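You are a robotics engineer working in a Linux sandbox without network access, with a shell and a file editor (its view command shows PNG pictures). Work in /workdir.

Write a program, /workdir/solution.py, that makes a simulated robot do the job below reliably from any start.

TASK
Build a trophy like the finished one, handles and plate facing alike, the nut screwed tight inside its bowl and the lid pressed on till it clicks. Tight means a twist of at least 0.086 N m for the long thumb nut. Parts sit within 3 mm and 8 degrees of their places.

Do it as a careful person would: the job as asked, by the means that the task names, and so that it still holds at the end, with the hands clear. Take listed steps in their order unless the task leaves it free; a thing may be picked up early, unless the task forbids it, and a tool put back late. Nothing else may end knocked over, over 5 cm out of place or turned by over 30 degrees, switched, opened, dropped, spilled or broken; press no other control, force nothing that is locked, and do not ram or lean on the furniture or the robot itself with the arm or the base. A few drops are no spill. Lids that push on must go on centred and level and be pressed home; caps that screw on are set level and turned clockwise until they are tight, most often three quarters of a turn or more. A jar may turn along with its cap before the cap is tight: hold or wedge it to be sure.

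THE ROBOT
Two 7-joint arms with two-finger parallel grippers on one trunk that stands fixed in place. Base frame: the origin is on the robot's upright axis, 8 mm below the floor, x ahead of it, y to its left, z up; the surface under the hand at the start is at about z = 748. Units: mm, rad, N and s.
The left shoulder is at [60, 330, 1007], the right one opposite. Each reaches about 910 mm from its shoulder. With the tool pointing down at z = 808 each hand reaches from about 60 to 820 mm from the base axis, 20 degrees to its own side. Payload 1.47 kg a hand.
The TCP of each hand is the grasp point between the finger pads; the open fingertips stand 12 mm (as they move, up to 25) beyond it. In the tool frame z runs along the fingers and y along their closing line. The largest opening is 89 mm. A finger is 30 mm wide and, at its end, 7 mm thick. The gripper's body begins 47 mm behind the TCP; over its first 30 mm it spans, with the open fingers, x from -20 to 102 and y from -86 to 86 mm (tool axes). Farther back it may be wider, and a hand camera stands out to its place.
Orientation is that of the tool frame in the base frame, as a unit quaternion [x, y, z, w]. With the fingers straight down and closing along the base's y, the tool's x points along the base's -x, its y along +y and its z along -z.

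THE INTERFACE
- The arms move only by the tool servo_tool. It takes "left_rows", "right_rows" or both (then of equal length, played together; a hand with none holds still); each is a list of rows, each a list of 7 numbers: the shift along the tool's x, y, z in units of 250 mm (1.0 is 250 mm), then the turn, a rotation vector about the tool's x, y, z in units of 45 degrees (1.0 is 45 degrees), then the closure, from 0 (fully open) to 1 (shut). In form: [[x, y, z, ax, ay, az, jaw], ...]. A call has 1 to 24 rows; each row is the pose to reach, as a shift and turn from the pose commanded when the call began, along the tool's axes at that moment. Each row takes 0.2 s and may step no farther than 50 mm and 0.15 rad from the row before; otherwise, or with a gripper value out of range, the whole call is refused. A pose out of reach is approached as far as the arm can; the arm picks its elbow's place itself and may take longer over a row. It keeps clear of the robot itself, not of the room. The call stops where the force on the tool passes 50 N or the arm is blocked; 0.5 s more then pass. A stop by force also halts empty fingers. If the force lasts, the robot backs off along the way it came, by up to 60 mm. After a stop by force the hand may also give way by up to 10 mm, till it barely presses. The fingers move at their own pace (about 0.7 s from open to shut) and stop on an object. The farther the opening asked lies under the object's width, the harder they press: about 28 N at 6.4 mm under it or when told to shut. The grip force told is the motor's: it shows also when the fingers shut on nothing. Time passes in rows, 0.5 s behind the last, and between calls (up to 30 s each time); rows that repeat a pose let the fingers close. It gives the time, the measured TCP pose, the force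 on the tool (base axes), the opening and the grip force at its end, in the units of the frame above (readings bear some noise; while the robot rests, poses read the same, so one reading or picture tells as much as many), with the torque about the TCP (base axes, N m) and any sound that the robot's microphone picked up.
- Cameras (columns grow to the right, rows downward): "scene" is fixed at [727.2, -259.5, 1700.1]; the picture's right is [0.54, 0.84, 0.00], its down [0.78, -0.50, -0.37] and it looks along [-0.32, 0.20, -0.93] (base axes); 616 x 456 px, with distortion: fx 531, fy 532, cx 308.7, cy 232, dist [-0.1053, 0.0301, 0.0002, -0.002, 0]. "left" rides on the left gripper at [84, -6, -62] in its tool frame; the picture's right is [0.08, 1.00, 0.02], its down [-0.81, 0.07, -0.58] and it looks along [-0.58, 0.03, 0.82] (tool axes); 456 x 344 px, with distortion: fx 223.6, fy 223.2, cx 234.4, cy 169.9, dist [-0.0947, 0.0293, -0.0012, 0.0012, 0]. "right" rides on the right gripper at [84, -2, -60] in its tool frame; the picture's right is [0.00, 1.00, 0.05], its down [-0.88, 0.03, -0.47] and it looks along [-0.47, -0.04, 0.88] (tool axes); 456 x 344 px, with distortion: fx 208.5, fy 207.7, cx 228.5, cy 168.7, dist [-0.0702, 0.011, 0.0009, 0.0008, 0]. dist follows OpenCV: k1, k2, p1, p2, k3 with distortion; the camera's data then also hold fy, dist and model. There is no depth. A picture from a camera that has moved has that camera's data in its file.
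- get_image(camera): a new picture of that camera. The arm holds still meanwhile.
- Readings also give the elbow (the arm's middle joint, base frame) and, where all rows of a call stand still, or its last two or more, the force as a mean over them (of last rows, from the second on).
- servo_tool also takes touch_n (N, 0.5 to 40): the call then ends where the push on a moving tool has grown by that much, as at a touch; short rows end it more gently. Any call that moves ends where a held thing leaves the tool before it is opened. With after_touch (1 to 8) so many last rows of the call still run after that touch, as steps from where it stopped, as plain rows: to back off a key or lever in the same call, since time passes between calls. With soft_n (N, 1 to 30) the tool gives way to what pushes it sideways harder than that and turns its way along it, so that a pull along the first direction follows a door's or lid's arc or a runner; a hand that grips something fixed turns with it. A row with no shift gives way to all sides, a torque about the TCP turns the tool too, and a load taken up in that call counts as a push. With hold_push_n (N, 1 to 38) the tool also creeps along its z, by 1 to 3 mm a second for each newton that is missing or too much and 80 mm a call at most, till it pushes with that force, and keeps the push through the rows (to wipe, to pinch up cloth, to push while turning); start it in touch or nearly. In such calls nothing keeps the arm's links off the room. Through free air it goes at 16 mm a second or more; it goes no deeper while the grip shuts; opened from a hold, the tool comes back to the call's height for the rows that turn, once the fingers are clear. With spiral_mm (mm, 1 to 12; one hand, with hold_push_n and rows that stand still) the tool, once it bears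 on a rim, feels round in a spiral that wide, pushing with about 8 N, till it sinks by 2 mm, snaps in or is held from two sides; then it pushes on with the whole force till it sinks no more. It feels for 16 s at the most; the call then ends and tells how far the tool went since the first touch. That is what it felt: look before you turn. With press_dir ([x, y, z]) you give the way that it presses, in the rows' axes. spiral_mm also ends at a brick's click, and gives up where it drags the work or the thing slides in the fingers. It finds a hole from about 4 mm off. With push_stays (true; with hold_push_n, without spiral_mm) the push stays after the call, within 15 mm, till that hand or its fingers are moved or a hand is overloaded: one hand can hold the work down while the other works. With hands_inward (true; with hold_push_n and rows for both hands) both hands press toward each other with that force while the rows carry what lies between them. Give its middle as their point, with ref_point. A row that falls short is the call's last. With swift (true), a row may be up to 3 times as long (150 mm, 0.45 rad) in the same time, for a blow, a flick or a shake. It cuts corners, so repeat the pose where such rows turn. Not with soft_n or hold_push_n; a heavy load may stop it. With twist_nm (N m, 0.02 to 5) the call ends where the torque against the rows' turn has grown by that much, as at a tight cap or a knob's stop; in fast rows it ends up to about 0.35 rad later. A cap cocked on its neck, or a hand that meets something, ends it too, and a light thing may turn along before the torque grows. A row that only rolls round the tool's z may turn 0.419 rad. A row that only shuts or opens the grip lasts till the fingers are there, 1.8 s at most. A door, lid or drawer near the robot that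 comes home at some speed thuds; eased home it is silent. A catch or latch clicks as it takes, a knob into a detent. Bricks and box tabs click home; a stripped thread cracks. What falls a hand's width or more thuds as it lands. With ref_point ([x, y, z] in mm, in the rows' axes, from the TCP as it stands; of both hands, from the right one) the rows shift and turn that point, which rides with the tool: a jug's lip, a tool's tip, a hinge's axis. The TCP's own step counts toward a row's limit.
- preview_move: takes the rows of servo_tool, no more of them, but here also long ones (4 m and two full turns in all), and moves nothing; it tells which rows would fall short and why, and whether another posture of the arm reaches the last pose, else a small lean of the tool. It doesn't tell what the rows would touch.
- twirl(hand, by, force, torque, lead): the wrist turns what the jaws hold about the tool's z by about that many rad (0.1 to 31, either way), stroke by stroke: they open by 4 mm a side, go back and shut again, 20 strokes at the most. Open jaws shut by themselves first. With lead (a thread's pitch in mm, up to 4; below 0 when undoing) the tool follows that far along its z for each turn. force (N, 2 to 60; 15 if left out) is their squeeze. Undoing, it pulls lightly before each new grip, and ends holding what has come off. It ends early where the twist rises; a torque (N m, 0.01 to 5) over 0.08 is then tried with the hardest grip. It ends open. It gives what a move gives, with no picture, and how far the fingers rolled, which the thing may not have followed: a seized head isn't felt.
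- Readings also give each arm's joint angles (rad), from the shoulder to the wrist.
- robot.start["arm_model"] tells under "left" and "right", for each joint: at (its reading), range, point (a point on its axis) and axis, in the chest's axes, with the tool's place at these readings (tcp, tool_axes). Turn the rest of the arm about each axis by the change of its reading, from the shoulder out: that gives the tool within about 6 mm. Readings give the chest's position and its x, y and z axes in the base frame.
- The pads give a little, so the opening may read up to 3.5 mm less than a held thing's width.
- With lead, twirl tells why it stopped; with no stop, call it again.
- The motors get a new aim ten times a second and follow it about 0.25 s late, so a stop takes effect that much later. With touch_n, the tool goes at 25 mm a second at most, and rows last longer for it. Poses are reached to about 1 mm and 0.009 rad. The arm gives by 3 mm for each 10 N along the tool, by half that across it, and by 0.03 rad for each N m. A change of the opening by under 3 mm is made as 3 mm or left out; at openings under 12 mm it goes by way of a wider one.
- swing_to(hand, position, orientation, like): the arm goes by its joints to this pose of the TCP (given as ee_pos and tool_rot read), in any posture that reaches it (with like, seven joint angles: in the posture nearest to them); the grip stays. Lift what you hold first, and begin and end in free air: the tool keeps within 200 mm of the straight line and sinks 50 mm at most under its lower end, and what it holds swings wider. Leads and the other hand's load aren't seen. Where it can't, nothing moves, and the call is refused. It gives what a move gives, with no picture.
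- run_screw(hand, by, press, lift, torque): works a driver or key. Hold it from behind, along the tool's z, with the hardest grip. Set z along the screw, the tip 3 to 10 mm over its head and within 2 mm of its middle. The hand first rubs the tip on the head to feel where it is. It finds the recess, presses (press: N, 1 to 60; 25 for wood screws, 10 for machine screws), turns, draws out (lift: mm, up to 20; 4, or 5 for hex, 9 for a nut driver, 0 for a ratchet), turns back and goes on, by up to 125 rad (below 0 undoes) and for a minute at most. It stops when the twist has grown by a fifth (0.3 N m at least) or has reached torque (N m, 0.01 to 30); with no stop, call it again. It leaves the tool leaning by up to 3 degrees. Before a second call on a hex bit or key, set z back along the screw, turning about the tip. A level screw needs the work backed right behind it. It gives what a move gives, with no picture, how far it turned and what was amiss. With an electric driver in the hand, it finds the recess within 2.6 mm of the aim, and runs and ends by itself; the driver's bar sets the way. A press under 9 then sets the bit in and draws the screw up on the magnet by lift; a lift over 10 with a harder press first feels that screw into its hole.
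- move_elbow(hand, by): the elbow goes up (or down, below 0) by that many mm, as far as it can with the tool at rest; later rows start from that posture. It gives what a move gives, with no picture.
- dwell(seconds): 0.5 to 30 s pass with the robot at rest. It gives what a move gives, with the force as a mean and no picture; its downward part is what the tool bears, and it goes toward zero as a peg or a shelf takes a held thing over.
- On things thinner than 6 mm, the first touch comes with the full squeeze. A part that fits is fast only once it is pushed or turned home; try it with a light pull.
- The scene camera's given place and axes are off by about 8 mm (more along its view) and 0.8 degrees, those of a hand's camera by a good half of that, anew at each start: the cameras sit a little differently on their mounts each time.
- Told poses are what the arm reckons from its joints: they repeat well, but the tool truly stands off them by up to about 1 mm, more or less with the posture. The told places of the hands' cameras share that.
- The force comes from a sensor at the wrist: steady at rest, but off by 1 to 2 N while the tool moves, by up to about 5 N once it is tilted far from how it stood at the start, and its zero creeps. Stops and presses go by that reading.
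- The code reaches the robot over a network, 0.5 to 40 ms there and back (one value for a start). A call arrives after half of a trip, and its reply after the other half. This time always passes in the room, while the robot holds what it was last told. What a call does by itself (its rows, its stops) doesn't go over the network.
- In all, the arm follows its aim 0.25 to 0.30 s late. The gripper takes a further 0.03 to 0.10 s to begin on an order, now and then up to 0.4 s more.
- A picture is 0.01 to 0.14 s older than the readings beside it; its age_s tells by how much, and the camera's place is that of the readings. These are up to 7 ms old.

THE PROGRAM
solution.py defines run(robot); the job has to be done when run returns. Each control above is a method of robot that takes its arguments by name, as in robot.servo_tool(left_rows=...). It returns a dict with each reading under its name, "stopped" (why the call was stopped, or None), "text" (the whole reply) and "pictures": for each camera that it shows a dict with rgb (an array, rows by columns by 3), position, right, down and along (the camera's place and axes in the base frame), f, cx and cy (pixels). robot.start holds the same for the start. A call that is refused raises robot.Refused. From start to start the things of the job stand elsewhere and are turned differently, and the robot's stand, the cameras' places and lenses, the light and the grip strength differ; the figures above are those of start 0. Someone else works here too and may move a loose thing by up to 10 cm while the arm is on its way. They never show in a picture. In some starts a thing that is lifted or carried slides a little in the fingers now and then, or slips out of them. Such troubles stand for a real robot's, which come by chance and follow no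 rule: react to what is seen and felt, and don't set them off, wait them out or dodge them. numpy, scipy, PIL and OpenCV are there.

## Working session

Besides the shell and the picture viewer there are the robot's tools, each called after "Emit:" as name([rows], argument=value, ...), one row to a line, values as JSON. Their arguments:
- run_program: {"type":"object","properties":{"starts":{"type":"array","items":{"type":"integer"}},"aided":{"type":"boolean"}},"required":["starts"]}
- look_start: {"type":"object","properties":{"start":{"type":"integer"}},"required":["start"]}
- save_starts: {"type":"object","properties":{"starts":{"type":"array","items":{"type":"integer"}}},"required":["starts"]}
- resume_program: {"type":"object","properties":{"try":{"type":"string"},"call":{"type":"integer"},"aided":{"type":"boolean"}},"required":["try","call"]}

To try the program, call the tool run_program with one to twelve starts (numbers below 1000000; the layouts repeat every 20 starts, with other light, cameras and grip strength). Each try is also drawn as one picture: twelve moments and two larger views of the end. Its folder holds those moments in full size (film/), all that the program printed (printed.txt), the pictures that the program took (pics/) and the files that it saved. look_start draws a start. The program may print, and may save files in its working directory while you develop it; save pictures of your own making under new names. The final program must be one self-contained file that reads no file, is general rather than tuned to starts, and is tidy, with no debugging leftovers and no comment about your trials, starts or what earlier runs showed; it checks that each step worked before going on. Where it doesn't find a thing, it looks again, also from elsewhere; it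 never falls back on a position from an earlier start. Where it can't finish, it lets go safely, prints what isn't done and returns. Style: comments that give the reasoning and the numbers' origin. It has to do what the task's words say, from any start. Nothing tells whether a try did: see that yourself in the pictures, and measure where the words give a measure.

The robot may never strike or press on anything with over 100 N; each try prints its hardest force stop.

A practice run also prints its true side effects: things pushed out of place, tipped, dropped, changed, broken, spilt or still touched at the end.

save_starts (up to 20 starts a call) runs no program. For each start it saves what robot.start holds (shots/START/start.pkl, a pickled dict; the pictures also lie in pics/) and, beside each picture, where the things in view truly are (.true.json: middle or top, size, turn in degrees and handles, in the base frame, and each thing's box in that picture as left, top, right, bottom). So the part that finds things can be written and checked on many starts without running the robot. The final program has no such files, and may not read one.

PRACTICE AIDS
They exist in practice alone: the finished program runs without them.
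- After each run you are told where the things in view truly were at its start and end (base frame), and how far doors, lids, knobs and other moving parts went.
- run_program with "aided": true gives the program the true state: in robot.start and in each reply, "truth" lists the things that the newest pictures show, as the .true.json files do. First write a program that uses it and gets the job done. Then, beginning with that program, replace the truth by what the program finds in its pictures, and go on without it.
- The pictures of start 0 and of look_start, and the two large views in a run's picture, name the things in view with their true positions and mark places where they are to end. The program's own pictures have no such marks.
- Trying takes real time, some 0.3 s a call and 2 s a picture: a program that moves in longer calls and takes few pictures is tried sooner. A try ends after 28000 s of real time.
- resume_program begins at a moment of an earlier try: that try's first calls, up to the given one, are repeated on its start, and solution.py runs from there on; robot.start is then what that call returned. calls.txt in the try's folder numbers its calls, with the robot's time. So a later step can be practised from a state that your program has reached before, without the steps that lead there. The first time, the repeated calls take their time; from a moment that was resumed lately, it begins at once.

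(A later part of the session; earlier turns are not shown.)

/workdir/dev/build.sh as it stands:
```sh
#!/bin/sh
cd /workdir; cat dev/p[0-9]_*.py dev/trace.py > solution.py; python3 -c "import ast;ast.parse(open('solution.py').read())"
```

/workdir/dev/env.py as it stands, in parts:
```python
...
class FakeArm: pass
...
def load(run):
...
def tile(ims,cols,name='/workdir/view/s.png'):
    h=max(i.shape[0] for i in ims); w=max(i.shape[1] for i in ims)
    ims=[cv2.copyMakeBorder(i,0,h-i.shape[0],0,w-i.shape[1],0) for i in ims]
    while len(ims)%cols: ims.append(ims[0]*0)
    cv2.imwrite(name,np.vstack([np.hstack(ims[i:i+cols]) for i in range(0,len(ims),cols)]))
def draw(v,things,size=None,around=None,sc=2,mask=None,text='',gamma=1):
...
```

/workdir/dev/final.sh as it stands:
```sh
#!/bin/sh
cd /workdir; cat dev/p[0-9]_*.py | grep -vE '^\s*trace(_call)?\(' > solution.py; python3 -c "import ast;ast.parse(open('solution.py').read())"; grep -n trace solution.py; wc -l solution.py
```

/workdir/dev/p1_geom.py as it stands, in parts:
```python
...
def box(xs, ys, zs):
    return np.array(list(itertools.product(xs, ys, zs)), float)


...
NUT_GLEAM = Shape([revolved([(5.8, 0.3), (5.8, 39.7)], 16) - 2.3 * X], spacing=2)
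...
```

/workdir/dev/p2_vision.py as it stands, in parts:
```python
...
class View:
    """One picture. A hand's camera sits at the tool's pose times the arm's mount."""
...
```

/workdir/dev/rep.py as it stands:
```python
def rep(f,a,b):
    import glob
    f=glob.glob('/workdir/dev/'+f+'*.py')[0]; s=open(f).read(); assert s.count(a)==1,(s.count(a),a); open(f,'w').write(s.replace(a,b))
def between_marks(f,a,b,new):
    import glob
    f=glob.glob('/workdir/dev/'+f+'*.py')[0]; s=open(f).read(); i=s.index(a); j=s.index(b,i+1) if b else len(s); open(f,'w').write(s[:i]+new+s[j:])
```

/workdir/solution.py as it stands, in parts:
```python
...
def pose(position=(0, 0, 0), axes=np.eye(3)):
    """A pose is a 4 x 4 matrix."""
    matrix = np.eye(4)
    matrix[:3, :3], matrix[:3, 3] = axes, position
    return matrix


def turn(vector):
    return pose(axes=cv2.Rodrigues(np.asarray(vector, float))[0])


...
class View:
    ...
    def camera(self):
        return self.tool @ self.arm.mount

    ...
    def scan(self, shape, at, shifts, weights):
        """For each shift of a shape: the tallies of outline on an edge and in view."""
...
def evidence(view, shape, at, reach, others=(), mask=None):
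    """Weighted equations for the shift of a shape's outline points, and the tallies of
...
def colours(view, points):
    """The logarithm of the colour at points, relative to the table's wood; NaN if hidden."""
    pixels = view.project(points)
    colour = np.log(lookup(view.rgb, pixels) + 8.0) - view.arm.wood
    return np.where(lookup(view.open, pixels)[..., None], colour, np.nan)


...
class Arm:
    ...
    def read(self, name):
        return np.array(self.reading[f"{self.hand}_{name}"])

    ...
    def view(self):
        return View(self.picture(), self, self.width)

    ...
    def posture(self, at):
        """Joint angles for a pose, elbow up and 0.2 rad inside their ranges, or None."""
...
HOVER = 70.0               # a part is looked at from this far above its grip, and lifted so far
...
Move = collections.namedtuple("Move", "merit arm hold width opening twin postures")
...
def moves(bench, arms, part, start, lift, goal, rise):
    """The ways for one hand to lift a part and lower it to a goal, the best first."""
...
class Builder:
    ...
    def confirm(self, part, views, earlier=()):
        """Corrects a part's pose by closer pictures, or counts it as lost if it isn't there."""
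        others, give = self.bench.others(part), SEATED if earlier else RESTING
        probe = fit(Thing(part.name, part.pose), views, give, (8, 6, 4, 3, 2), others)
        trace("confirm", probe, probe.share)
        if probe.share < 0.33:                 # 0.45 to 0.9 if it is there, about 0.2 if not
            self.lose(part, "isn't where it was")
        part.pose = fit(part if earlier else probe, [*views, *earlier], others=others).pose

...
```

```bash
cd /workdir; cat > /tmp/e.py <<'EOF'
import sys; sys.path.insert(0,'/workdir/dev')
from rep import *
rep('p6','''        if probe.share < 0.33:                 # 0.45 to 0.9 if it is there, about 0.2 if not
''','''        # A part that is there gets 0.45 to 0.9, a lying nut as little as 0.3, bare table up to 0.2.
        if probe.share < (0.26 if part.looks is NUT_GLEAM else 0.33):
''')
EOF
python3 /tmp/e.py; sh dev/final.sh; awk 'length>100{print FILENAME": "FNR": "length}' solution.py | wc -l; awk 'length>100{print FNR": "$0}' solution.py; python3 -m pyflakes solution.py 2>&1 | head; sed -n 1,195p dev/p1_geom.py
```

```text
1780 solution.py
7
176:     [(26, 12), (25, 15), (42, 18), (41, 21)], [(42, 18), (41, 21), (44.6, 21), (44.6, 32), (41, 32)],
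607:     matched, shown = view.scan(OpenFingers, view.tool, shifts @ view.camera[:3, :3].T, view.framed)[:, 0]
625:                 points, gain, offsets, _ = evidence(view, OpenFingers, view.tool, reach, (), view.framed)
781:             samples.append(np.where(seen[..., None], np.dstack([rough, colours(view, spots)]), np.nan))
912:             step = freedom * (effect.T @ np.linalg.solve(effect @ effect.T + 1e-3 * np.eye(6), error))
1237:                     take = Move(put.merit, taker, *grip, 24, pose(), (taker.posture(at), put.posture))
1584:         found = moves(self.bench, self.arms, part, part.pose, HOVER, part.pose @ turn(-off * Z), HOVER)
python3.13: No module named pyflakes
"""Builds the trophy: plate, plinth, collar, column, collar, stem, bowl, nut, lid.

Everything is found by fitting the outlines of known shapes to the edges in the hand
cameras' pictures, because polished metal has no steady colour. Each part is looked at
again before it is gripped, in the hand, and in its place. Units: mm, rad, N.
"""
import collections
import contextlib
import copy
import functools
import itertools

import cv2
import numpy as np
from scipy.ndimage import gaussian_filter1d
from scipy.spatial import ConvexHull
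from scipy.spatial.transform import Rotation

# ------------------------------------------------------------------------- poses

inv, norm, rad = np.linalg.inv, np.linalg.norm, np.radians
X, Y, Z = np.eye(3)


def pose(position=(0, 0, 0), axes=np.eye(3)):
    """A pose is a 4 x 4 matrix."""
    matrix = np.eye(4)
    matrix[:3, :3], matrix[:3, 3] = axes, position
    return matrix


def turn(vector):
    return pose(axes=cv2.Rodrigues(np.asarray(vector, float))[0])


def turn_of(matrix):
    return Rotation.from_matrix(matrix[:3, :3]).as_rotvec()


def moved(matrix, points):
    return np.asarray(points) @ matrix[:3, :3].T + matrix[:3, 3]


def unit(vectors):
    return vectors / np.maximum(norm(vectors, axis=-1, keepdims=True), 1e-9)


def heading(vector):
    return np.arctan2(vector[1], vector[0])


def wrapped(angle, period=2 * np.pi):
    return (angle + period / 2) % period - period / 2


# ------------------------------------------------------------------------ shapes

class Shape:
    """A rigid body made of convex pieces, with rings (the rims of holes) drawn on it."""

    def __init__(self, pieces, rings=(), spacing=2.5, shortest_edge=0.0):
        self.pieces = [np.asarray(piece, float) for piece in pieces]
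        self.rings, self.spacing, self.shortest_edge = list(rings), spacing, shortest_edge
        self.corners = np.vstack(self.pieces)
        self.middle = (self.corners.min(0) + self.corners.max(0)) / 2
        self.radius = norm(self.corners - self.middle, axis=1).max()
        self.hulls = [ConvexHull(piece) for piece in self.pieces]
        planes = [np.unique(hull.equations.round(4), axis=0) for hull in self.hulls]
        self.planes = np.vstack(planes).astype(np.float32)
        self.first_plane = np.cumsum([0] + [len(p) for p in planes[:-1]])

    def edges(self):
        """Points on all edges: place, stretch of edge, and the two faces' normals."""
        lines = []
        for hull in self.hulls:
            normals = hull.equations[:, :3]
            for face, k in np.ndindex(hull.neighbors.shape):
                other = hull.neighbors[face, k]
                if face < other and normals[face] @ normals[other] < 0.9999:
                    ends = hull.points[np.delete(hull.simplices[face], k)]
                    lines.append((*ends, normals[face], normals[other]))
        for radius, height, facing in self.rings:
            ring = revolved([(radius, height)], 16 if radius < 10 else 32)
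            lines += [(a, b, facing * Z, unit(facing * Z - 0.9 * unit((a + b) * (X + Y))))
                      for a, b in zip(ring, np.roll(ring, 1, 0))]
        samples = []
        for a, b, left, right in lines:
            if norm(b - a) > self.shortest_edge:
                count = max(1, round(norm(b - a) / self.spacing))
                samples += [(a + (b - a) * (k + 0.5) / count, (b - a) / count, left, right)
                            for k in range(count)]
        points, _, left, right = samples = np.array(samples).transpose(1, 0, 2)
        # Where two pieces meet flush, the body goes on beyond one face: no edge shows.
        beyond = [self.distance(points + a * left + b * right) < 0
                  for a, b in ((0.3, -0.1), (-0.1, 0.3), (0.3, 0.3))]
        return samples[:, ~(beyond[0] | beyond[1]) | beyond[2]].copy()

    def skin(self):
        """Points about 3 mm apart along the corners and diagonals of all faces."""
        points = np.vstack([np.linspace(a, b, 2 + int(norm(b - a) / 3))
                            for hull in self.hulls for face in hull.points[hull.simplices]
                            for a, b in itertools.combinations(face, 2)])
        return points[np.unique(points // 2, axis=0, return_index=True)[1]]

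    def outline(self, eye):
        """The creases and silhouettes that the eye sees, as points and stretches."""
        points, stretch, left, right = self.edges
        sight = eye - points
        front_left, front_right = (left * sight).sum(1) > 0, (right * sight).sum(1) > 0
        crease = (left * right).sum(1) < 0.77                  # bent by over 40 degrees
        drawn = np.flatnonzero((front_left != front_right) | (crease & front_left))
        drawn = drawn[~self.hides(points[drawn], eye)]
        # On a round surface the facets' edges zigzag; its true silhouette doesn't.
        along = unit(np.cross((left + right)[drawn], sight[drawn]))
        smooth = along * (along * stretch[drawn]).sum(1, keepdims=True)
        return points[drawn], np.where(crease[drawn, None], stretch[drawn], smooth)

    def over_faces(self, points):
        return np.float32(points) @ self.planes[:, :3].T + self.planes[:, 3]

    def hides(self, points, eye, grown=-0.15):
        """Which points' lines of sight pass through the body."""
        start = self.over_faces(points) - np.float32(grown)
        fall = start - (self.over_faces(eye) - np.float32(grown))
        crossing = start / np.where(fall == 0, np.float32(-1e-6), fall)
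        enters = np.maximum.reduceat(np.where(fall > 0, crossing, 0), self.first_plane, 1)
        leaves = np.minimum.reduceat(np.where(fall > 0, 1, crossing), self.first_plane, 1)
        return (enters < leaves).any(1)

    def distance(self, points):
        """How far points lie outside the body; an underestimate beyond its corners."""
        return np.maximum.reduceat(self.over_faces(points), self.first_plane, 1).min(1)


def box(xs, ys, zs):
    return np.array(list(itertools.product(xs, ys, zs)), float)


def revolved(profile, facets=32):
    """The corners of a profile of (radius, height) pairs turned about z."""
    angles = np.arange(facets) * 2 * np.pi / facets
    return np.array([(r * np.cos(a), r * np.sin(a), z) for r, z in profile for a in angles])


def slab(outline, thickness):
    """The corners of an outline of (x, z) pairs given a thickness along y."""
    return np.array([(x, y, z) for x, z in outline for y in (-thickness / 2, thickness / 2)])


def mirrored(pieces, axis=X):
    return pieces + [piece * (1 - 2 * axis) for piece in pieces]


def star(outer, inner, height, thickness):
    def corner(k):
        radius = inner if k % 2 else outer
        return radius * np.sin(k * np.pi / 5), height + radius * np.cos(k * np.pi / 5)
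    return [slab([corner(k - 1), corner(k), corner(k + 1), (0, height)], thickness)
            for k in range(0, 10, 2)]


# Sizes are measured in rectified close-ups. A part's origin is the middle of its foot.
TRAY_FLOOR = 4.0
BASE_TOP = 30.0
ROD = np.array([0.0, 14.0, 0.0])        # the rod's axis on the base
ROD_TOP = 148.7
SLOT = np.array([0.0, -43.0, BASE_TOP])  # where the plate stands, its lettering toward -y
HOLDER = np.array([45, 42, TRAY_FLOOR])  # the red tray has the same two posts for it
POST_HEIGHT = 16.0
HOLE = 3.7

POSTS = mirrored([box((26, 36), (-4.8, 4.8), (0, POST_HEIGHT))])
HANDLE = [slab(outline, 3.2) for outline in (
    [(26, 12), (25, 15), (42, 18), (41, 21)], [(42, 18), (41, 21), (44.6, 21), (44.6, 32), (41, 32)],
    [(44.6, 32), (41, 32), (41, 35), (29, 33), (29, 30)])]
TRAY_CORNER = np.array([(x, y, z) for z in (1, 13.5) for x, y in (
    (100.2, 73), (103.2, 73), (101, 81), (93, 83.2), (93, 80.2))])
RIMS = (mirrored([box((100.2, 103.2), (-73, 73), (1, 13.5))])
        + mirrored([box((-93, 93), (80.2, 83.2), (1, 13.5))] + mirrored([TRAY_CORNER]), Y))
SHAPES = {
    "blue tray": Shape(RIMS, spacing=8, shortest_edge=50),
    "red tray": Shape([*RIMS, *(HOLDER + POSTS)], spacing=8, shortest_edge=50),
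    "base": Shape([box((-45, 45), (-55, 55), (0, BASE_TOP)),
                   ROD + revolved([(2.6, BASE_TOP), (2.6, 132)], 12),
                   ROD + revolved([(3, 132), (3, ROD_TOP)], 12), *(SLOT + POSTS)], spacing=3.5),
    "holder": Shape(POSTS),
    "plate": Shape([box((-30.5, 30.5), (-1.5, 1.5), (0, 32))]),
    "plinth": Shape([box((-26.5, 26.5), (-26.5, 26.5), (0, 14))], [(HOLE, 14, 1), (HOLE, 0, -1)]),
    "collar": Shape([revolved([(20.4, 0), (21, 4), (20.1, 8)])], [(HOLE, 8, 1), (HOLE, 0, -1)]),
    "column": Shape([revolved([(15.6, 0), (15.6, 42)])], [(HOLE, 42, 1), (HOLE, 0, -1)]),
    "stem": Shape([revolved([(16.7, 0), (16.2, 2), (7, 9.5)]),
                   revolved([(6.5, 9), (10.3, 14.5), (7.5, 19)], 16),
                   revolved([(7.5, 18.5), (12.1, 24)])], [(HOLE, 24, 1), (HOLE, 0, -1)]),
```

```bash
cd /workdir; cat > /tmp/e.py <<'EOF'
import sys; sys.path.insert(0,'/workdir/dev')
from rep import *
rep('p1','''    [(26, 12), (25, 15), (42, 18), (41, 21)], [(42, 18), (41, 21), (44.6, 21), (44.6, 32), (41, 32)],
''','''    [(26, 12), (25, 15), (42, 18), (41, 21)],
    [(42, 18), (41, 21), (44.6, 21), (44.6, 32), (41, 32)],
''')
rep('p3','''    matched, shown = view.scan(OpenFingers, view.tool, shifts @ view.camera[:3, :3].T, view.framed)[:, 0]
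''','''    matched, shown = view.scan(OpenFingers, view.tool, shifts @ view.camera[:3, :3].T,
                               view.framed)[:, 0]
''')
rep('p3','''                points, gain, offsets, _ = evidence(view, OpenFingers, view.tool, reach, (), view.framed)
''','''                points, gain, offsets, _ = evidence(view, OpenFingers, view.tool, reach,
                                                    mask=view.framed)
''')
rep('p3','''            samples.append(np.where(seen[..., None], np.dstack([rough, colours(view, spots)]), np.nan))
''','''            sample = np.dstack([rough, colours(view, spots)])
            samples.append(np.where(seen[..., None], sample, np.nan))
''')
rep('p4','''            step = freedom * (effect.T @ np.linalg.solve(effect @ effect.T + 1e-3 * np.eye(6), error))
''','''            damped = effect @ effect.T + 1e-3 * np.eye(6)
            step = freedom * (effect.T @ np.linalg.solve(damped, error))
''')
rep('p5','''                    take = Move(put.merit, taker, *grip, 24, pose(), (taker.posture(at), put.posture))
                    return give, offered, take, rest
''','''                    postures = taker.posture(at), put.posture
                    return give, offered, Move(put.merit, taker, *grip, 24, pose(), postures), rest
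''')
rep('p6','''        found = moves(self.bench, self.arms, part, part.pose, HOVER, part.pose @ turn(-off * Z), HOVER)
''','''        goal = part.pose @ turn(-off * Z)
        found = moves(self.bench, self.arms, part, part.pose, HOVER, goal, HOVER)
''')
EOF
python3 /tmp/e.py; sh dev/final.sh; awk 'length>100{print FNR": "$0}' solution.py; cat > dev/lint.py <<'EOF'
import ast,collections,builtins,re
src=open('/workdir/solution.py').read(); T=ast.parse(src)
loads=collections.Counter(n.id for n in ast.walk(T) if isinstance(n,ast.Name) and isinstance(n.ctx,ast.Load))
attrs=collections.Counter(n.attr for n in ast.walk(T) if isinstance(n,ast.Attribute) and isinstance(n.ctx,ast.Load))
glob=set(dir(builtins))
for n in T.body:
    if isinstance(n,(ast.Import,ast.ImportFrom)): names=[a.asname or a.name for a in n.names]
    elif isinstance(n,(ast.FunctionDef,ast.ClassDef)): names=[n.name]
    else: names=[x.id for x in ast.walk(n) if isinstance(x,ast.Name) and isinstance(x.ctx,ast.Store)]
    glob|=set(names)
    for x in names:
        if not loads[x]: print('unused global',x)
for n in ast.walk(T):
    if isinstance(n,ast.ClassDef):
        for f in n.body:
            if isinstance(f,ast.FunctionDef) and not attrs[f.name] and not f.name.startswith('__'): print('unused method',f.name)
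    if isinstance(n,ast.Attribute) and isinstance(n.ctx,ast.Store) and not attrs[n.attr]: print('unused attr',n.attr)
    if isinstance(n,ast.FunctionDef):
        st={x.id for x in ast.walk(n) if isinstance(x,ast.Name) and isinstance(x.ctx,ast.Store)}|{a.arg for a in ast.walk(n) if isinstance(a,ast.arg)}|{x.name for x in ast.walk(n) if isinstance(x,(ast.FunctionDef,ast.ExceptHandler)) and x is not n and x.name}
        ld={x.id for x in ast.walk(n) if isinstance(x,ast.Name) and isinstance(x.ctx,ast.Load)}
        for x in st-ld:
            if not x.startswith('_'): print('unused local',n.name,x)
        for x in ld-st-glob: print('undefined?',n.name,x)
EOF
python3 dev/lint.py; grep -niE "trial|start [0-9]|earlier run|truth|debug|open\(|pickle" solution.py; tail -c 200 solution.py | cat -A | tail -2
```

```text
1786 solution.py
unused global run
undefined? corner outer
undefined? corner inner
    else:$
        print("The trophy is built: the nut is tight and the lid has clicked.")$
```

Emit:
run_program(starts=[200,201,202,203,204,205,206,207,208,209])

```text
start 200: the program ran to its end; ended at 775 s after 321 calls; force stops 0; side effects: none; picture: runs/036_start200/film.png
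truly, at the start (base frame, mm): marble trophy base middle [603.0, -89.0, 822.0], turned -99.0 degrees; trophy plate middle [500.0, -176.0, 767.0], turned -171.0 degrees; trophy plinth middle [450.0, -261.0, 758.0], turned -86.0 degrees; trophy collar middle [521.0, -303.0, 755.0], turned -66.0 degrees; trophy column middle [569.0, -240.0, 772.0], turned -73.0 degrees; trophy collar middle [583.0, 75.0, 755.0], turned -75.0 degrees; trophy stem middle [591.0, 134.0, 763.0], turned -155.0 degrees; trophy bowl middle [510.0, 115.0, 769.0], turned -132.0 degrees; long thumb nut middle [552.0, 209.0, 759.0], turned -40.0 degrees; star lid middle [466.0, -424.0, 778.0], turned 21.0 degrees; red trophy parts tray middle [499.0, -251.0, 756.0], turned 56.0 degrees; blue trophy parts tray middle [543.0, 158.0, 754.0], turned 81.0 degrees
truly, at the end (base frame, mm): marble trophy base middle [598.0, -87.0, 822.0], turned -103.0 degrees; trophy plate middle [557.0, -77.0, 793.0], turned -103.0 degrees; trophy plinth middle [611.0, -90.0, 784.0], turned 167.0 degrees; trophy collar middle [611.0, -90.0, 795.0], turned -71.0 degrees; trophy column middle [612.0, -90.0, 820.0], turned -102.0 degrees; trophy collar middle [612.0, -90.0, 845.0], turned 113.0 degrees; trophy stem middle [612.0, -90.0, 861.0], turned 87.0 degrees; trophy bowl middle [612.0, -90.0, 891.0], turned 77.0 degrees; long thumb nut middle [611.0, -90.0, 904.0], turned 81.0 degrees; star lid middle [612.0, -90.0, 934.0], turned -103.0 degrees; blunt pencil middle [574.0, -561.0, 751.0], turned 87.0 degrees
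Setback with the plate: the base isn't where it was
The trophy is built: the nut is tight and the lid has clicked.

start 201: the program ran to its end; ended at 700 s after 302 calls; force stops 0; side effects: none; picture: runs/036_start201/film.png
truly, at the start (base frame, mm): marble trophy base middle [624.0, -101.0, 808.0], turned -5.0 degrees; trophy plate middle [516.0, -262.0, 753.0], turned 145.0 degrees; trophy plinth middle [506.0, -158.0, 744.0], turned -171.0 degrees; trophy collar middle [412.0, -175.0, 741.0], turned 67.0 degrees; trophy column middle [419.0, -284.0, 758.0], turned -67.0 degrees; trophy collar middle [512.0, 245.0, 741.0], turned 39.0 degrees; trophy stem middle [540.0, 149.0, 749.0], turned -150.0 degrees; trophy bowl middle [594.0, 209.0, 755.0], turned -93.0 degrees; long thumb nut middle [472.0, -397.0, 741.0], turned -9.0 degrees; star lid middle [612.0, 113.0, 768.0], turned -128.0 degrees; red trophy parts tray middle [470.0, -232.0, 742.0], turned -83.0 degrees; blue trophy parts tray middle [567.0, 168.0, 740.0], turned -90.0 degrees; paint brush middle [610.0, -299.0, 739.0], turned 83.0 degrees; paint brush middle [648.0, -295.0, 739.0], turned 81.0 degrees; award card middle [781.0, -58.0, 735.0], turned -98.0 degrees; award card middle [781.0, -58.0, 735.0], turned -100.0 degrees
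truly, at the end (base frame, mm): marble trophy base middle [625.0, -101.0, 808.0], turned -6.0 degrees; trophy plate middle [622.0, -143.0, 779.0], turned -6.0 degrees; trophy plinth middle [627.0, -87.0, 770.0], turned 85.0 degrees; trophy collar middle [627.0, -87.0, 781.0], turned -27.0 degrees; trophy bowl middle [627.0, -86.0, 877.0], turned 174.0 degrees; star lid middle [627.0, -86.0, 920.0], turned 175.0 degrees
The trophy is built: the nut is tight and the lid has clicked.

start 202: the program ran to its end; ended at 659 s after 275 calls; force stops 0; side effects: none; picture: runs/036_start202/film.png
truly, at the start (base frame, mm): marble trophy base middle [471.0, 63.0, 810.0], turned -14.0 degrees; trophy plate middle [550.0, -146.0, 755.0], turned 159.0 degrees; trophy plinth middle [520.0, -60.0, 746.0], turned 112.0 degrees; trophy collar middle [433.0, -104.0, 743.0], turned 148.0 degrees; trophy column middle [478.0, -148.0, 760.0], turned -103.0 degrees; trophy collar middle [328.0, 307.0, 743.0], turned -75.0 degrees; trophy stem middle [343.0, 235.0, 751.0], turned -14.0 degrees; trophy bowl middle [414.0, 288.0, 757.0], turned 147.0 degrees; long thumb nut middle [379.0, 194.0, 747.0], turned 56.0 degrees; star lid middle [539.0, -295.0, 766.0], turned 101.0 degrees; blue trophy parts tray middle [390.0, 258.0, 742.0], turned -81.0 degrees; red trophy parts tray middle [499.0, -127.0, 744.0], turned -74.0 degrees; paint brush middle [632.0, -88.0, 741.0], turned 119.0 degrees; finished trophy middle [443.0, 509.0, 844.0], turned -93.0 degrees; award card middle [712.0, 151.0, 737.0], turned -75.0 degrees; award card middle [712.0, 151.0, 737.0], turned -77.0 degrees
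truly, at the end (base frame, mm): marble trophy base middle [471.0, 63.0, 810.0], turned -14.0 degrees; trophy plate middle [462.0, 22.0, 781.0], turned -13.0 degrees; trophy plinth middle [474.0, 76.0, 772.0], turned -13.0 degrees; trophy collar middle [475.0, 76.0, 783.0], turned 18.0 degrees; trophy column middle [474.0, 76.0, 808.0], turned 135.0 degrees; trophy collar middle [475.0, 77.0, 833.0], turned -97.0 degrees; trophy stem middle [475.0, 76.0, 849.0], turned -179.0 degrees; trophy bowl middle [474.0, 77.0, 879.0], turned 166.0 degrees; long thumb nut middle [475.0, 77.0, 892.0], turned -53.0 degrees; star lid middle [474.0, 77.0, 922.0], turned -14.0 degrees; finished trophy middle [443.0, 509.0, 844.0], turned -93.0 degrees
truly, parts that move: glue gun stand switch turns from -12 (shut) to 12 (open) degrees: -12 at the start, -12 to -12 on the way, -12 at the end
The trophy is built: the nut is tight and the lid has clicked.

start 203: the program ran to its end; ended at 751 s after 322 calls; force stops 0; side effects: none; picture: runs/036_start203/film.png
truly, at the start (base frame, mm): marble trophy base middle [489.0, -22.0, 822.0], turned 56.0 degrees; trophy plate middle [561.0, 132.0, 768.0], turned -178.0 degrees; trophy plinth middle [585.0, 246.0, 759.0], turned -167.0 degrees; trophy collar middle [515.0, 227.0, 756.0], turned -12.0 degrees; trophy column middle [503.0, 161.0, 773.0], turned -114.0 degrees; trophy collar middle [489.0, -156.0, 756.0], turned 25.0 degrees; trophy stem middle [466.0, -250.0, 764.0], turned -5.0 degrees; trophy bowl middle [560.0, -184.0, 770.0], turned 128.0 degrees; long thumb nut middle [522.0, -390.0, 756.0], turned 167.0 degrees; star lid middle [533.0, -318.0, 783.0], turned -102.0 degrees;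 red trophy parts tray middle [539.0, 188.0, 757.0], turned -100.0 degrees; blue trophy parts tray middle [517.0, -241.0, 755.0], turned -102.0 degrees; paint brush middle [639.0, -262.0, 754.0], turned 85.0 degrees; paint brush middle [664.0, -264.0, 754.0], turned 88.0 degrees; finished trophy middle [638.0, 430.0, 857.0], turned -106.0 degrees; greeting card middle [767.0, 227.0, 748.0], turned -131.0 degrees
truly, at the end (base frame, mm): marble trophy base middle [489.0, -22.0, 822.0], turned 56.0 degrees; trophy plate middle [524.0, -44.0, 794.0], turned 56.0 degrees; trophy plinth middle [478.0, -13.0, 785.0], turned -34.0 degrees; trophy collar middle [478.0, -14.0, 796.0], turned -19.0 degrees; trophy column middle [478.0, -14.0, 821.0], turned -53.0 degrees; trophy collar middle [478.0, -14.0, 846.0], turned 5.0 degrees; trophy stem middle [478.0, -15.0, 862.0], turned 55.0 degrees; trophy bowl middle [478.0, -14.0, 892.0], turned 56.0 degrees; long thumb nut middle [478.0, -14.0, 905.0], turned -100.0 degrees; star lid middle [478.0, -14.0, 935.0], turned 56.0 degrees; blunt pencil middle [580.0, -536.0, 752.0], turned 49.0 degrees
truly, parts that move: glue gun stand switch turns from -12 (shut) to 12 (open) degrees: -12 at the start, -12 to -12 on the way, -12 at the end; sharpener crank turns from 0 (shut) to 360 (open) degrees: -0 at the start, -0 to -0 on the way, -0 at the end
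Setback with the collar: the collar isn't where it was
The trophy is built: the nut is tight and the lid has clicked.

start 204: the program ran to its end; ended at 777 s after 350 calls; force stops 0; side effects: none; picture: runs/036_start204/film.png
truly, at the start (base frame, mm): marble trophy base middle [423.0, 71.0, 820.0], turned -130.0 degrees; trophy plate middle [480.0, -185.0, 766.0], turned 14.0 degrees; trophy plinth middle [489.0, -108.0, 757.0], turned 25.0 degrees; trophy collar middle [403.0, -84.0, 754.0], turned -95.0 degrees; trophy column middle [392.0, -183.0, 771.0], turned -162.0 degrees; trophy collar middle [418.0, 365.0, 754.0], turned 161.0 degrees; trophy stem middle [399.0, 294.0, 762.0], turned -82.0 degrees; trophy bowl middle [488.0, 351.0, 768.0], turned 9.0 degrees; long thumb nut middle [439.0, -283.0, 754.0], turned 11.0 degrees; star lid middle [459.0, 269.0, 780.0], turned 84.0 degrees; red trophy parts tray middle [458.0, -133.0, 755.0], turned -95.0 degrees; paint brush middle [603.0, -123.0, 751.0], turned 91.0 degrees; blue trophy parts tray middle [444.0, 309.0, 753.0], turned -104.0 degrees; paint brush middle [641.0, -142.0, 751.0], turned 84.0 degrees; blunt pencil middle [550.0, -441.0, 749.0], turned 41.0 degrees
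truly, at the end (base frame, mm): marble trophy base middle [425.0, 71.0, 820.0], turned -129.0 degrees; trophy plate middle [393.0, 98.0, 792.0], turned -129.0 degrees; trophy plinth middle [437.0, 63.0, 783.0], turned 50.0 degrees; trophy collar middle [437.0, 62.0, 794.0], turned -19.0 degrees; trophy column middle [437.0, 62.0, 819.0], turned 83.0 degrees; trophy collar middle [436.0, 62.0, 844.0], turned 52.0 degrees; trophy stem middle [437.0, 63.0, 860.0], turned -124.0 degrees; trophy bowl middle [437.0, 63.0, 890.0], turned -130.0 degrees; star lid middle [437.0, 63.0, 932.0], turned 51.0 degrees; finished trophy middle [539.0, 541.0, 855.0], turned -94.0 degrees; blue trophy parts tray middle [445.0, 308.0, 753.0], turned -104.0 degrees; blunt pencil middle [550.0, -441.0, 749.0], turned 41.0 degrees
truly, parts that move: glue gun stand switch turns from -12 (shut) to 12 (open) degrees: -12 at the start, -12 to -12 on the way, -12 at the end; sharpener crank turns from 0 (shut) to 360 (open) degrees: -0 at the start, -0 to -0 on the way, -0 at the end; shavings drawer slides from 0 (shut) to 60 (open) mm: 0 at the start, 0 to 0 on the way, 0 at the end
Setback with the nut: the nut isn't where it was
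The trophy is built: the nut is tight and the lid has clicked.

start 205: the program ran to its end; ended at 868 s after 374 calls; force stops 0; side effects: none; picture: runs/036_start205/film.png
truly, at the start (base frame, mm): marble trophy base middle [513.0, 73.0, 820.0], turned 11.0 degrees; trophy plate middle [482.0, -158.0, 766.0], turned -53.0 degrees; trophy plinth middle [463.0, -77.0, 757.0], turned -80.0 degrees; trophy collar middle [380.0, -102.0, 754.0], turned 22.0 degrees; trophy column middle [396.0, -152.0, 771.0], turned 7.0 degrees; trophy collar middle [449.0, 353.0, 754.0], turned -71.0 degrees; trophy stem middle [452.0, 261.0, 762.0], turned -172.0 degrees; trophy bowl middle [503.0, 315.0, 768.0], turned 118.0 degrees; long thumb nut middle [436.0, -279.0, 754.0], turned -177.0 degrees; star lid middle [508.0, -304.0, 776.0], turned 159.0 degrees; paint brush middle [579.0, -219.0, 751.0], turned 99.0 degrees; red trophy parts tray middle [442.0, -122.0, 755.0], turned -82.0 degrees; paint brush middle [630.0, -179.0, 751.0], turned 86.0 degrees; blue trophy parts tray middle [480.0, 280.0, 753.0], turned -97.0 degrees; ink pad middle [738.0, -295.0, 753.0], turned 25.0 degrees; wooden door plaque middle [733.0, -143.0, 752.0], turned 124.0 degrees
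truly, at the end (base frame, mm): marble trophy base middle [513.0, 74.0, 820.0], turned 12.0 degrees; trophy plate middle [522.0, 33.0, 792.0], turned 12.0 degrees; trophy plinth middle [511.0, 87.0, 783.0], turned -78.0 degrees; trophy collar middle [511.0, 87.0, 794.0], turned -48.0 degrees; trophy column middle [511.0, 88.0, 819.0], turned 14.0 degrees; trophy collar middle [510.0, 88.0, 843.0], turned 10.0 degrees; trophy stem middle [510.0, 88.0, 859.0], turned -145.0 degrees; trophy bowl middle [511.0, 87.0, 889.0], turned -169.0 degrees; long thumb nut middle [510.0, 88.0, 902.0], turned 11.0 degrees; star lid middle [511.0, 87.0, 932.0], turned -169.0 degrees; blunt pencil middle [548.0, -464.0, 749.0], turned 58.0 degrees; finished trophy middle [623.0, 503.0, 854.0], turned -49.0 degrees
truly, parts that move: glue gun stand switch turns from -12 (shut) to 12 (open) degrees: -12 at the start, -12 to -12 on the way, -12 at the end; sharpener crank turns from 0 (shut) to 360 (open) degrees: -0 at the start, -0 to -0 on the way, -0 at the end; shavings drawer slides from 0 (shut) to 60 (open) mm: 0 at the start, 0 to 0 on the way, 0 at the end
Setback with the collar: the hand met something on its way to the collar
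Setback with the nut: the nut isn't where it was
The trophy is built: the nut is tight and the lid has clicked.

start 206: the program ran to its end; ended at 811 s after 337 calls; force stops 0; side effects: none; picture: runs/036_start206/film.png
truly, at the start (base frame, mm): marble trophy base middle [611.0, -125.0, 819.0], turned -150.0 degrees; trophy plate middle [556.0, 59.0, 764.0], turned 159.0 degrees; trophy plinth middle [599.0, 108.0, 755.0], turned -28.0 degrees; trophy collar middle [514.0, 143.0, 752.0], turned -129.0 degrees; trophy column middle [507.0, 91.0, 769.0], turned 36.0 degrees; trophy collar middle [422.0, -284.0, 752.0], turned 26.0 degrees; trophy stem middle [442.0, -351.0, 760.0], turned -51.0 degrees; trophy bowl middle [514.0, -259.0, 766.0], turned -148.0 degrees; long thumb nut middle [458.0, -393.0, 768.0], turned -168.0 degrees; star lid middle [528.0, -354.0, 779.0], turned 118.0 degrees; blue trophy parts tray middle [478.0, -322.0, 751.0], turned -84.0 degrees; paint brush middle [607.0, -361.0, 750.0], turned 97.0 degrees; paint brush middle [654.0, -373.0, 750.0], turned 82.0 degrees; blunt pencil middle [586.0, -603.0, 748.0], turned 78.0 degrees; red trophy parts tray middle [548.0, 102.0, 753.0], turned -113.0 degrees; blunt pencil middle [613.0, -640.0, 748.0], turned 78.0 degrees
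truly, at the end (base frame, mm): marble trophy base middle [611.0, -124.0, 819.0], turned -150.0 degrees; trophy plate middle [591.0, -87.0, 790.0], turned -150.0 degrees; trophy plinth middle [619.0, -136.0, 781.0], turned 120.0 degrees; trophy collar middle [619.0, -137.0, 842.0], turned 146.0 degrees; trophy column middle [619.0, -136.0, 817.0], turned -67.0 degrees; trophy collar middle [619.0, -136.0, 792.0], turned -70.0 degrees; trophy stem middle [619.0, -136.0, 858.0], turned -40.0 degrees; trophy bowl middle [619.0, -136.0, 888.0], turned -151.0 degrees; long thumb nut middle [618.0, -136.0, 901.0], turned -31.0 degrees; star lid middle [619.0, -136.0, 931.0], turned 30.0 degrees; blue trophy parts tray middle [478.0, -322.0, 751.0], turned -84.0 degrees
Setback with the bowl: nothing bears the nut
The trophy is built: the nut is tight and the lid has clicked.

start 207: the program ran to its end; ended at 629 s after 269 calls; force stops 0; side effects: none; picture: runs/036_start207/film.png
truly, at the start (base frame, mm): marble trophy base middle [568.0, 40.0, 819.0], turned -172.0 degrees; trophy plate middle [543.0, -117.0, 765.0], turned 172.0 degrees; trophy plinth middle [554.0, -172.0, 756.0], turned 71.0 degrees; trophy collar middle [645.0, -170.0, 753.0], turned 164.0 degrees; trophy column middle [626.0, -114.0, 770.0], turned 177.0 degrees; trophy collar middle [608.0, 207.0, 753.0], turned 176.0 degrees; trophy stem middle [627.0, 270.0, 761.0], turned -150.0 degrees; trophy bowl middle [525.0, 233.0, 767.0], turned 161.0 degrees; long thumb nut middle [556.0, 303.0, 757.0], turned 69.0 degrees; star lid middle [610.0, -301.0, 776.0], turned 24.0 degrees; blue trophy parts tray middle [581.0, 264.0, 752.0], turned 80.0 degrees; red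 trophy parts tray middle [592.0, -140.0, 754.0], turned 93.0 degrees; paint brush middle [726.0, -155.0, 751.0], turned 86.0 degrees; paint brush middle [751.0, -123.0, 751.0], turned 86.0 degrees
truly, at the end (base frame, mm): marble trophy base middle [568.0, 39.0, 819.0], turned -172.0 degrees; trophy plate middle [562.0, 81.0, 791.0], turned -172.0 degrees; trophy plinth middle [570.0, 25.0, 782.0], turned 97.0 degrees; trophy collar middle [570.0, 25.0, 843.0], turned 67.0 degrees; trophy column middle [570.0, 25.0, 818.0], turned 100.0 degrees; trophy collar middle [570.0, 25.0, 793.0], turned -85.0 degrees; trophy stem middle [570.0, 25.0, 859.0], turned 49.0 degrees; trophy bowl middle [571.0, 26.0, 889.0], turned -172.0 degrees; long thumb nut middle [570.0, 25.0, 902.0], turned 53.0 degrees; star lid middle [571.0, 26.0, 931.0], turned 8.0 degrees
truly, parts that move: sharpener crank turns from 0 (shut) to 360 (open) degrees: -0 at the start, -0 to -0 on the way, -0 at the end
The trophy is built: the nut is tight and the lid has clicked.

start 208: the program ran to its end; ended at 678 s after 299 calls; force stops 0; side effects: none; picture: runs/036_start208/film.png
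truly, at the start (base frame, mm): marble trophy base middle [545.0, -130.0, 811.0], turned 159.0 degrees; trophy plate middle [555.0, 17.0, 757.0], turned -165.0 degrees; trophy plinth middle [551.0, 128.0, 748.0], turned 72.0 degrees; trophy collar middle [477.0, 132.0, 745.0], turned 93.0 degrees; trophy column middle [455.0, 67.0, 762.0], turned -116.0 degrees; trophy collar middle [399.0, -243.0, 745.0], turned 140.0 degrees; trophy stem middle [374.0, -316.0, 753.0], turned -71.0 degrees; trophy bowl middle [473.0, -241.0, 759.0], turned -141.0 degrees; long thumb nut middle [427.0, -372.0, 749.0], turned 180.0 degrees; star lid middle [419.0, -480.0, 767.0], turned 175.0 degrees; red trophy parts tray middle [517.0, 85.0, 746.0], turned -102.0 degrees; finished trophy middle [574.0, 284.0, 845.0], turned -130.0 degrees; blue trophy parts tray middle [426.0, -303.0, 744.0], turned -97.0 degrees; paint brush middle [568.0, -373.0, 742.0], turned 91.0 degrees; greeting card middle [755.0, 106.0, 737.0], turned -82.0 degrees; paint brush middle [602.0, -363.0, 742.0], turned 82.0 degrees
truly, at the end (base frame, mm): marble trophy base middle [546.0, -130.0, 811.0], turned 160.0 degrees; trophy plate middle [561.0, -91.0, 783.0], turned 160.0 degrees; trophy plinth middle [541.0, -143.0, 774.0], turned 69.0 degrees; trophy collar middle [541.0, -143.0, 835.0], turned 178.0 degrees; trophy column middle [541.0, -144.0, 810.0], turned 154.0 degrees; trophy collar middle [541.0, -143.0, 785.0], turned 156.0 degrees; trophy stem middle [541.0, -144.0, 851.0], turned -69.0 degrees; trophy bowl middle [541.0, -144.0, 880.0], turned -20.0 degrees; long thumb nut middle [541.0, -144.0, 893.0], turned 90.0 degrees; star lid middle [541.0, -144.0, 923.0], turned 159.0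 degrees; blunt pencil middle [500.0, -609.0, 740.0], turned 53.0 degrees; blue trophy parts tray middle [426.0, -303.0, 744.0], turned -97.0 degrees
The trophy is built: the nut is tight and the lid has clicked.

start 209: the program ran to its end; ended at 818 s after 348 calls; force stops 0; side effects: none; picture: runs/036_start209/film.png
truly, at the start (base frame, mm): marble trophy base middle [569.0, -12.0, 805.0], turned 134.0 degrees; trophy plate middle [569.0, 169.0, 750.0], turned 87.0 degrees; trophy plinth middle [631.0, 241.0, 741.0], turned 118.0 degrees; trophy collar middle [558.0, 274.0, 738.0], turned 71.0 degrees; trophy column middle [517.0, 221.0, 755.0], turned -132.0 degrees; trophy collar middle [476.0, -148.0, 738.0], turned 87.0 degrees; trophy stem middle [491.0, -198.0, 746.0], turned 51.0 degrees; trophy bowl middle [557.0, -150.0, 752.0], turned 127.0 degrees; long thumb nut middle [479.0, -377.0, 738.0], turned 122.0 degrees; star lid middle [532.0, -253.0, 765.0], turned 85.0 degrees; blue trophy parts tray middle [511.0, -209.0, 737.0], turned -86.0 degrees; paint brush middle [647.0, -254.0, 736.0], turned 80.0 degrees; paint brush middle [672.0, -258.0, 736.0], turned 83.0 degrees; red trophy parts tray middle [563.0, 216.0, 739.0], turned -121.0 degrees; wooden door plaque middle [766.0, -206.0, 736.0], turned 84.0 degrees
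truly, at the end (base frame, mm): marble trophy base middle [569.0, -12.0, 805.0], turned 133.0 degrees; trophy plate middle [599.0, 18.0, 776.0], turned 134.0 degrees; trophy plinth middle [559.0, -22.0, 767.0], turned 43.0 degrees; trophy collar middle [559.0, -21.0, 828.0], turned 160.0 degrees; trophy column middle [559.0, -21.0, 803.0], turned -4.0 degrees; trophy collar middle [558.0, -21.0, 778.0], turned -165.0 degrees; trophy stem middle [559.0, -21.0, 844.0], turned -128.0 degrees; trophy bowl middle [559.0, -21.0, 874.0], turned 138.0 degrees; long thumb nut middle [559.0, -21.0, 887.0], turned 99.0 degrees; star lid middle [559.0, -21.0, 917.0], turned 134.0 degrees; finished trophy middle [607.0, 440.0, 839.0], turned -68.0 degrees; blunt pencil middle [558.0, -494.0, 734.0], turned 81.0 degrees
truly, parts that move: sharpener crank turns from 0 (shut) to 360 (open) degrees: -0 at the start, -0 to -0 on the way, -0 at the end; shavings drawer slides from 0 (shut) to 60 (open) mm: 0 at the start, 0 to 0 on the way, 0 at the end
Setback with the plate: stopped in row 4 (right hand): the held thing left the tool; the commanded pose is now the measured one
The trophy is built: the nut is tight and the lid has clicked.
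```

View /workdir/runs/036_start209/film.png

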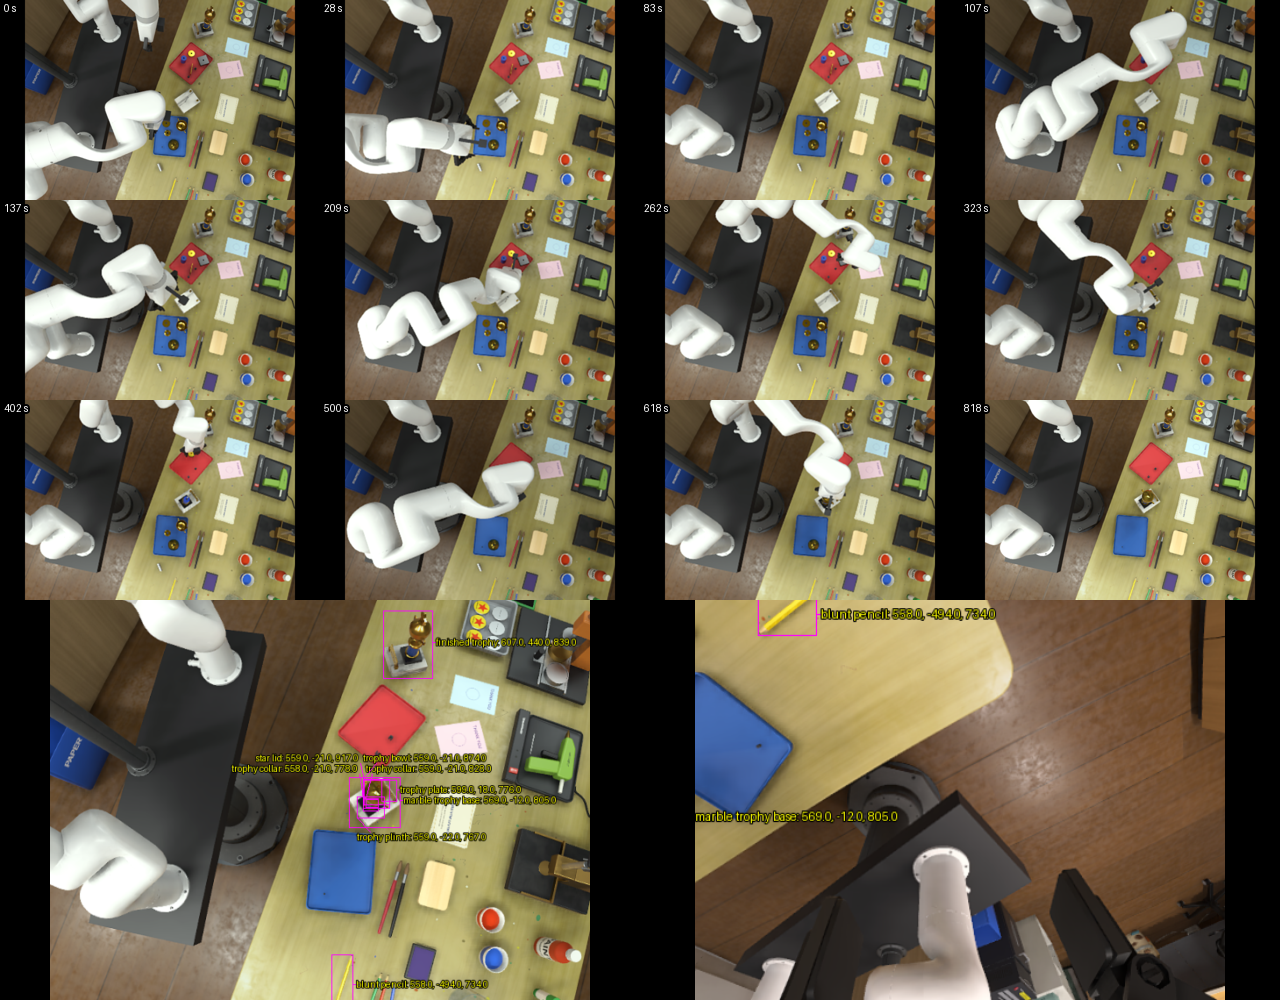

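```bash
cd /workdir; cp solution.py dev/solution_036.py; ls runs/036_start209 runs/036_start209/pics | head -30; ls runs/036_start209/pics | wc -l; sed -n 1,3p runs/036_start209/calls.txt
```

```text
runs/036_start209:
calls.txt
film
film.png
pics
printed.txt
solution.py

runs/036_start209/pics:
000_left.json
000_left.png
000_right.json
000_right.png
000_scene.json
000_scene.png
005_left.json
005_left.png
007_left.json
007_left.png
009_left.json
009_left.png
012_left.json
012_left.png
014_left.json
014_left.png
017_left.json
017_left.png
020_right.json
020_right.png
023_right.json
150
1 0.8 s servo_tool
2 4.3 s swing_to
3 7.1 s swing_to
```

```bash
cd /workdir; export OMP_NUM_THREADS=1 OPENBLAS_NUM_THREADS=1; cat > dev/t45.py <<'EOF'
"t45.py run x y z margin size n|idx..: crops of a final-build run's pictures round a point"
exec(open('/workdir/dev/env.py').read())
run=sys.argv[1]; P=np.array(sys.argv[2:5],float); m=float(sys.argv[5]); size=int(sys.argv[6])
F=sorted(glob.glob(f'/workdir/runs/{run}/pics/*.png'))[3:]; ims=[]
for i in map(int,sys.argv[7:]):
    f=F[i]; d=json.load(open(f[:-4]+'.json')); d['rgb']=cv2.imread(f)[:,:,::-1].copy()
    a=FakeArm(); a.told_mount=a.mount=pose((84,0,-61)); v=View(d,a,89)
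    ims.append(draw(v,[],size=size,around=P+box((-m,m),(-m,m),(0,)),text=f'{i} '+os.path.basename(f)))
tile(ims,min(len(ims),4))
EOF
ls runs/036_start209/pics/*.png | tail -16 | xargs -n1 basename | tr '\n' ' '; python3 dev/t45.py 036_start209 559 -21 880 55 330 -13 -12 -7 -6 -5 -2 -1
```

```text
279_right.png 287_right.png 292_left.png 296_left.png 304_left.png 309_right.png 314_right.png 318_right.png 321_right.png 329_right.png 338_right.png 343_left.png 370_right.png 373_right.png 379_right.png 389_right.png 
```

View /workdir/view/s.png

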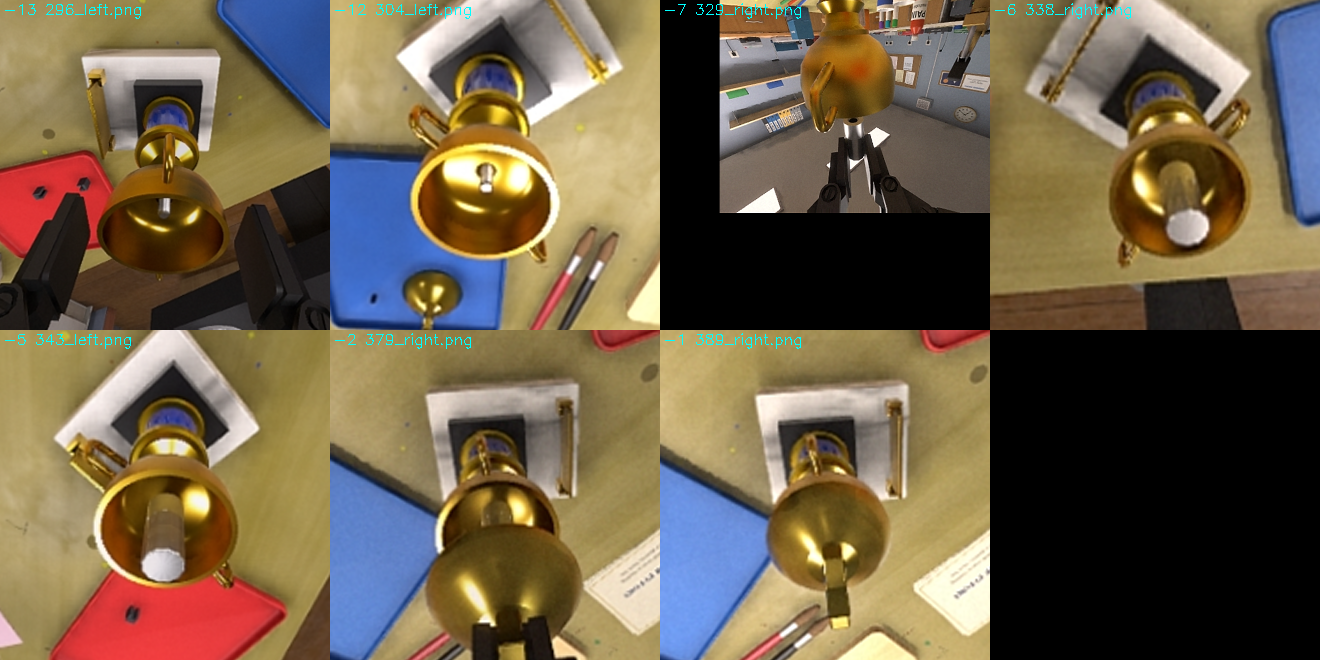

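```bash
cd /workdir; sh dev/build.sh; echo built
```

```text
built
```

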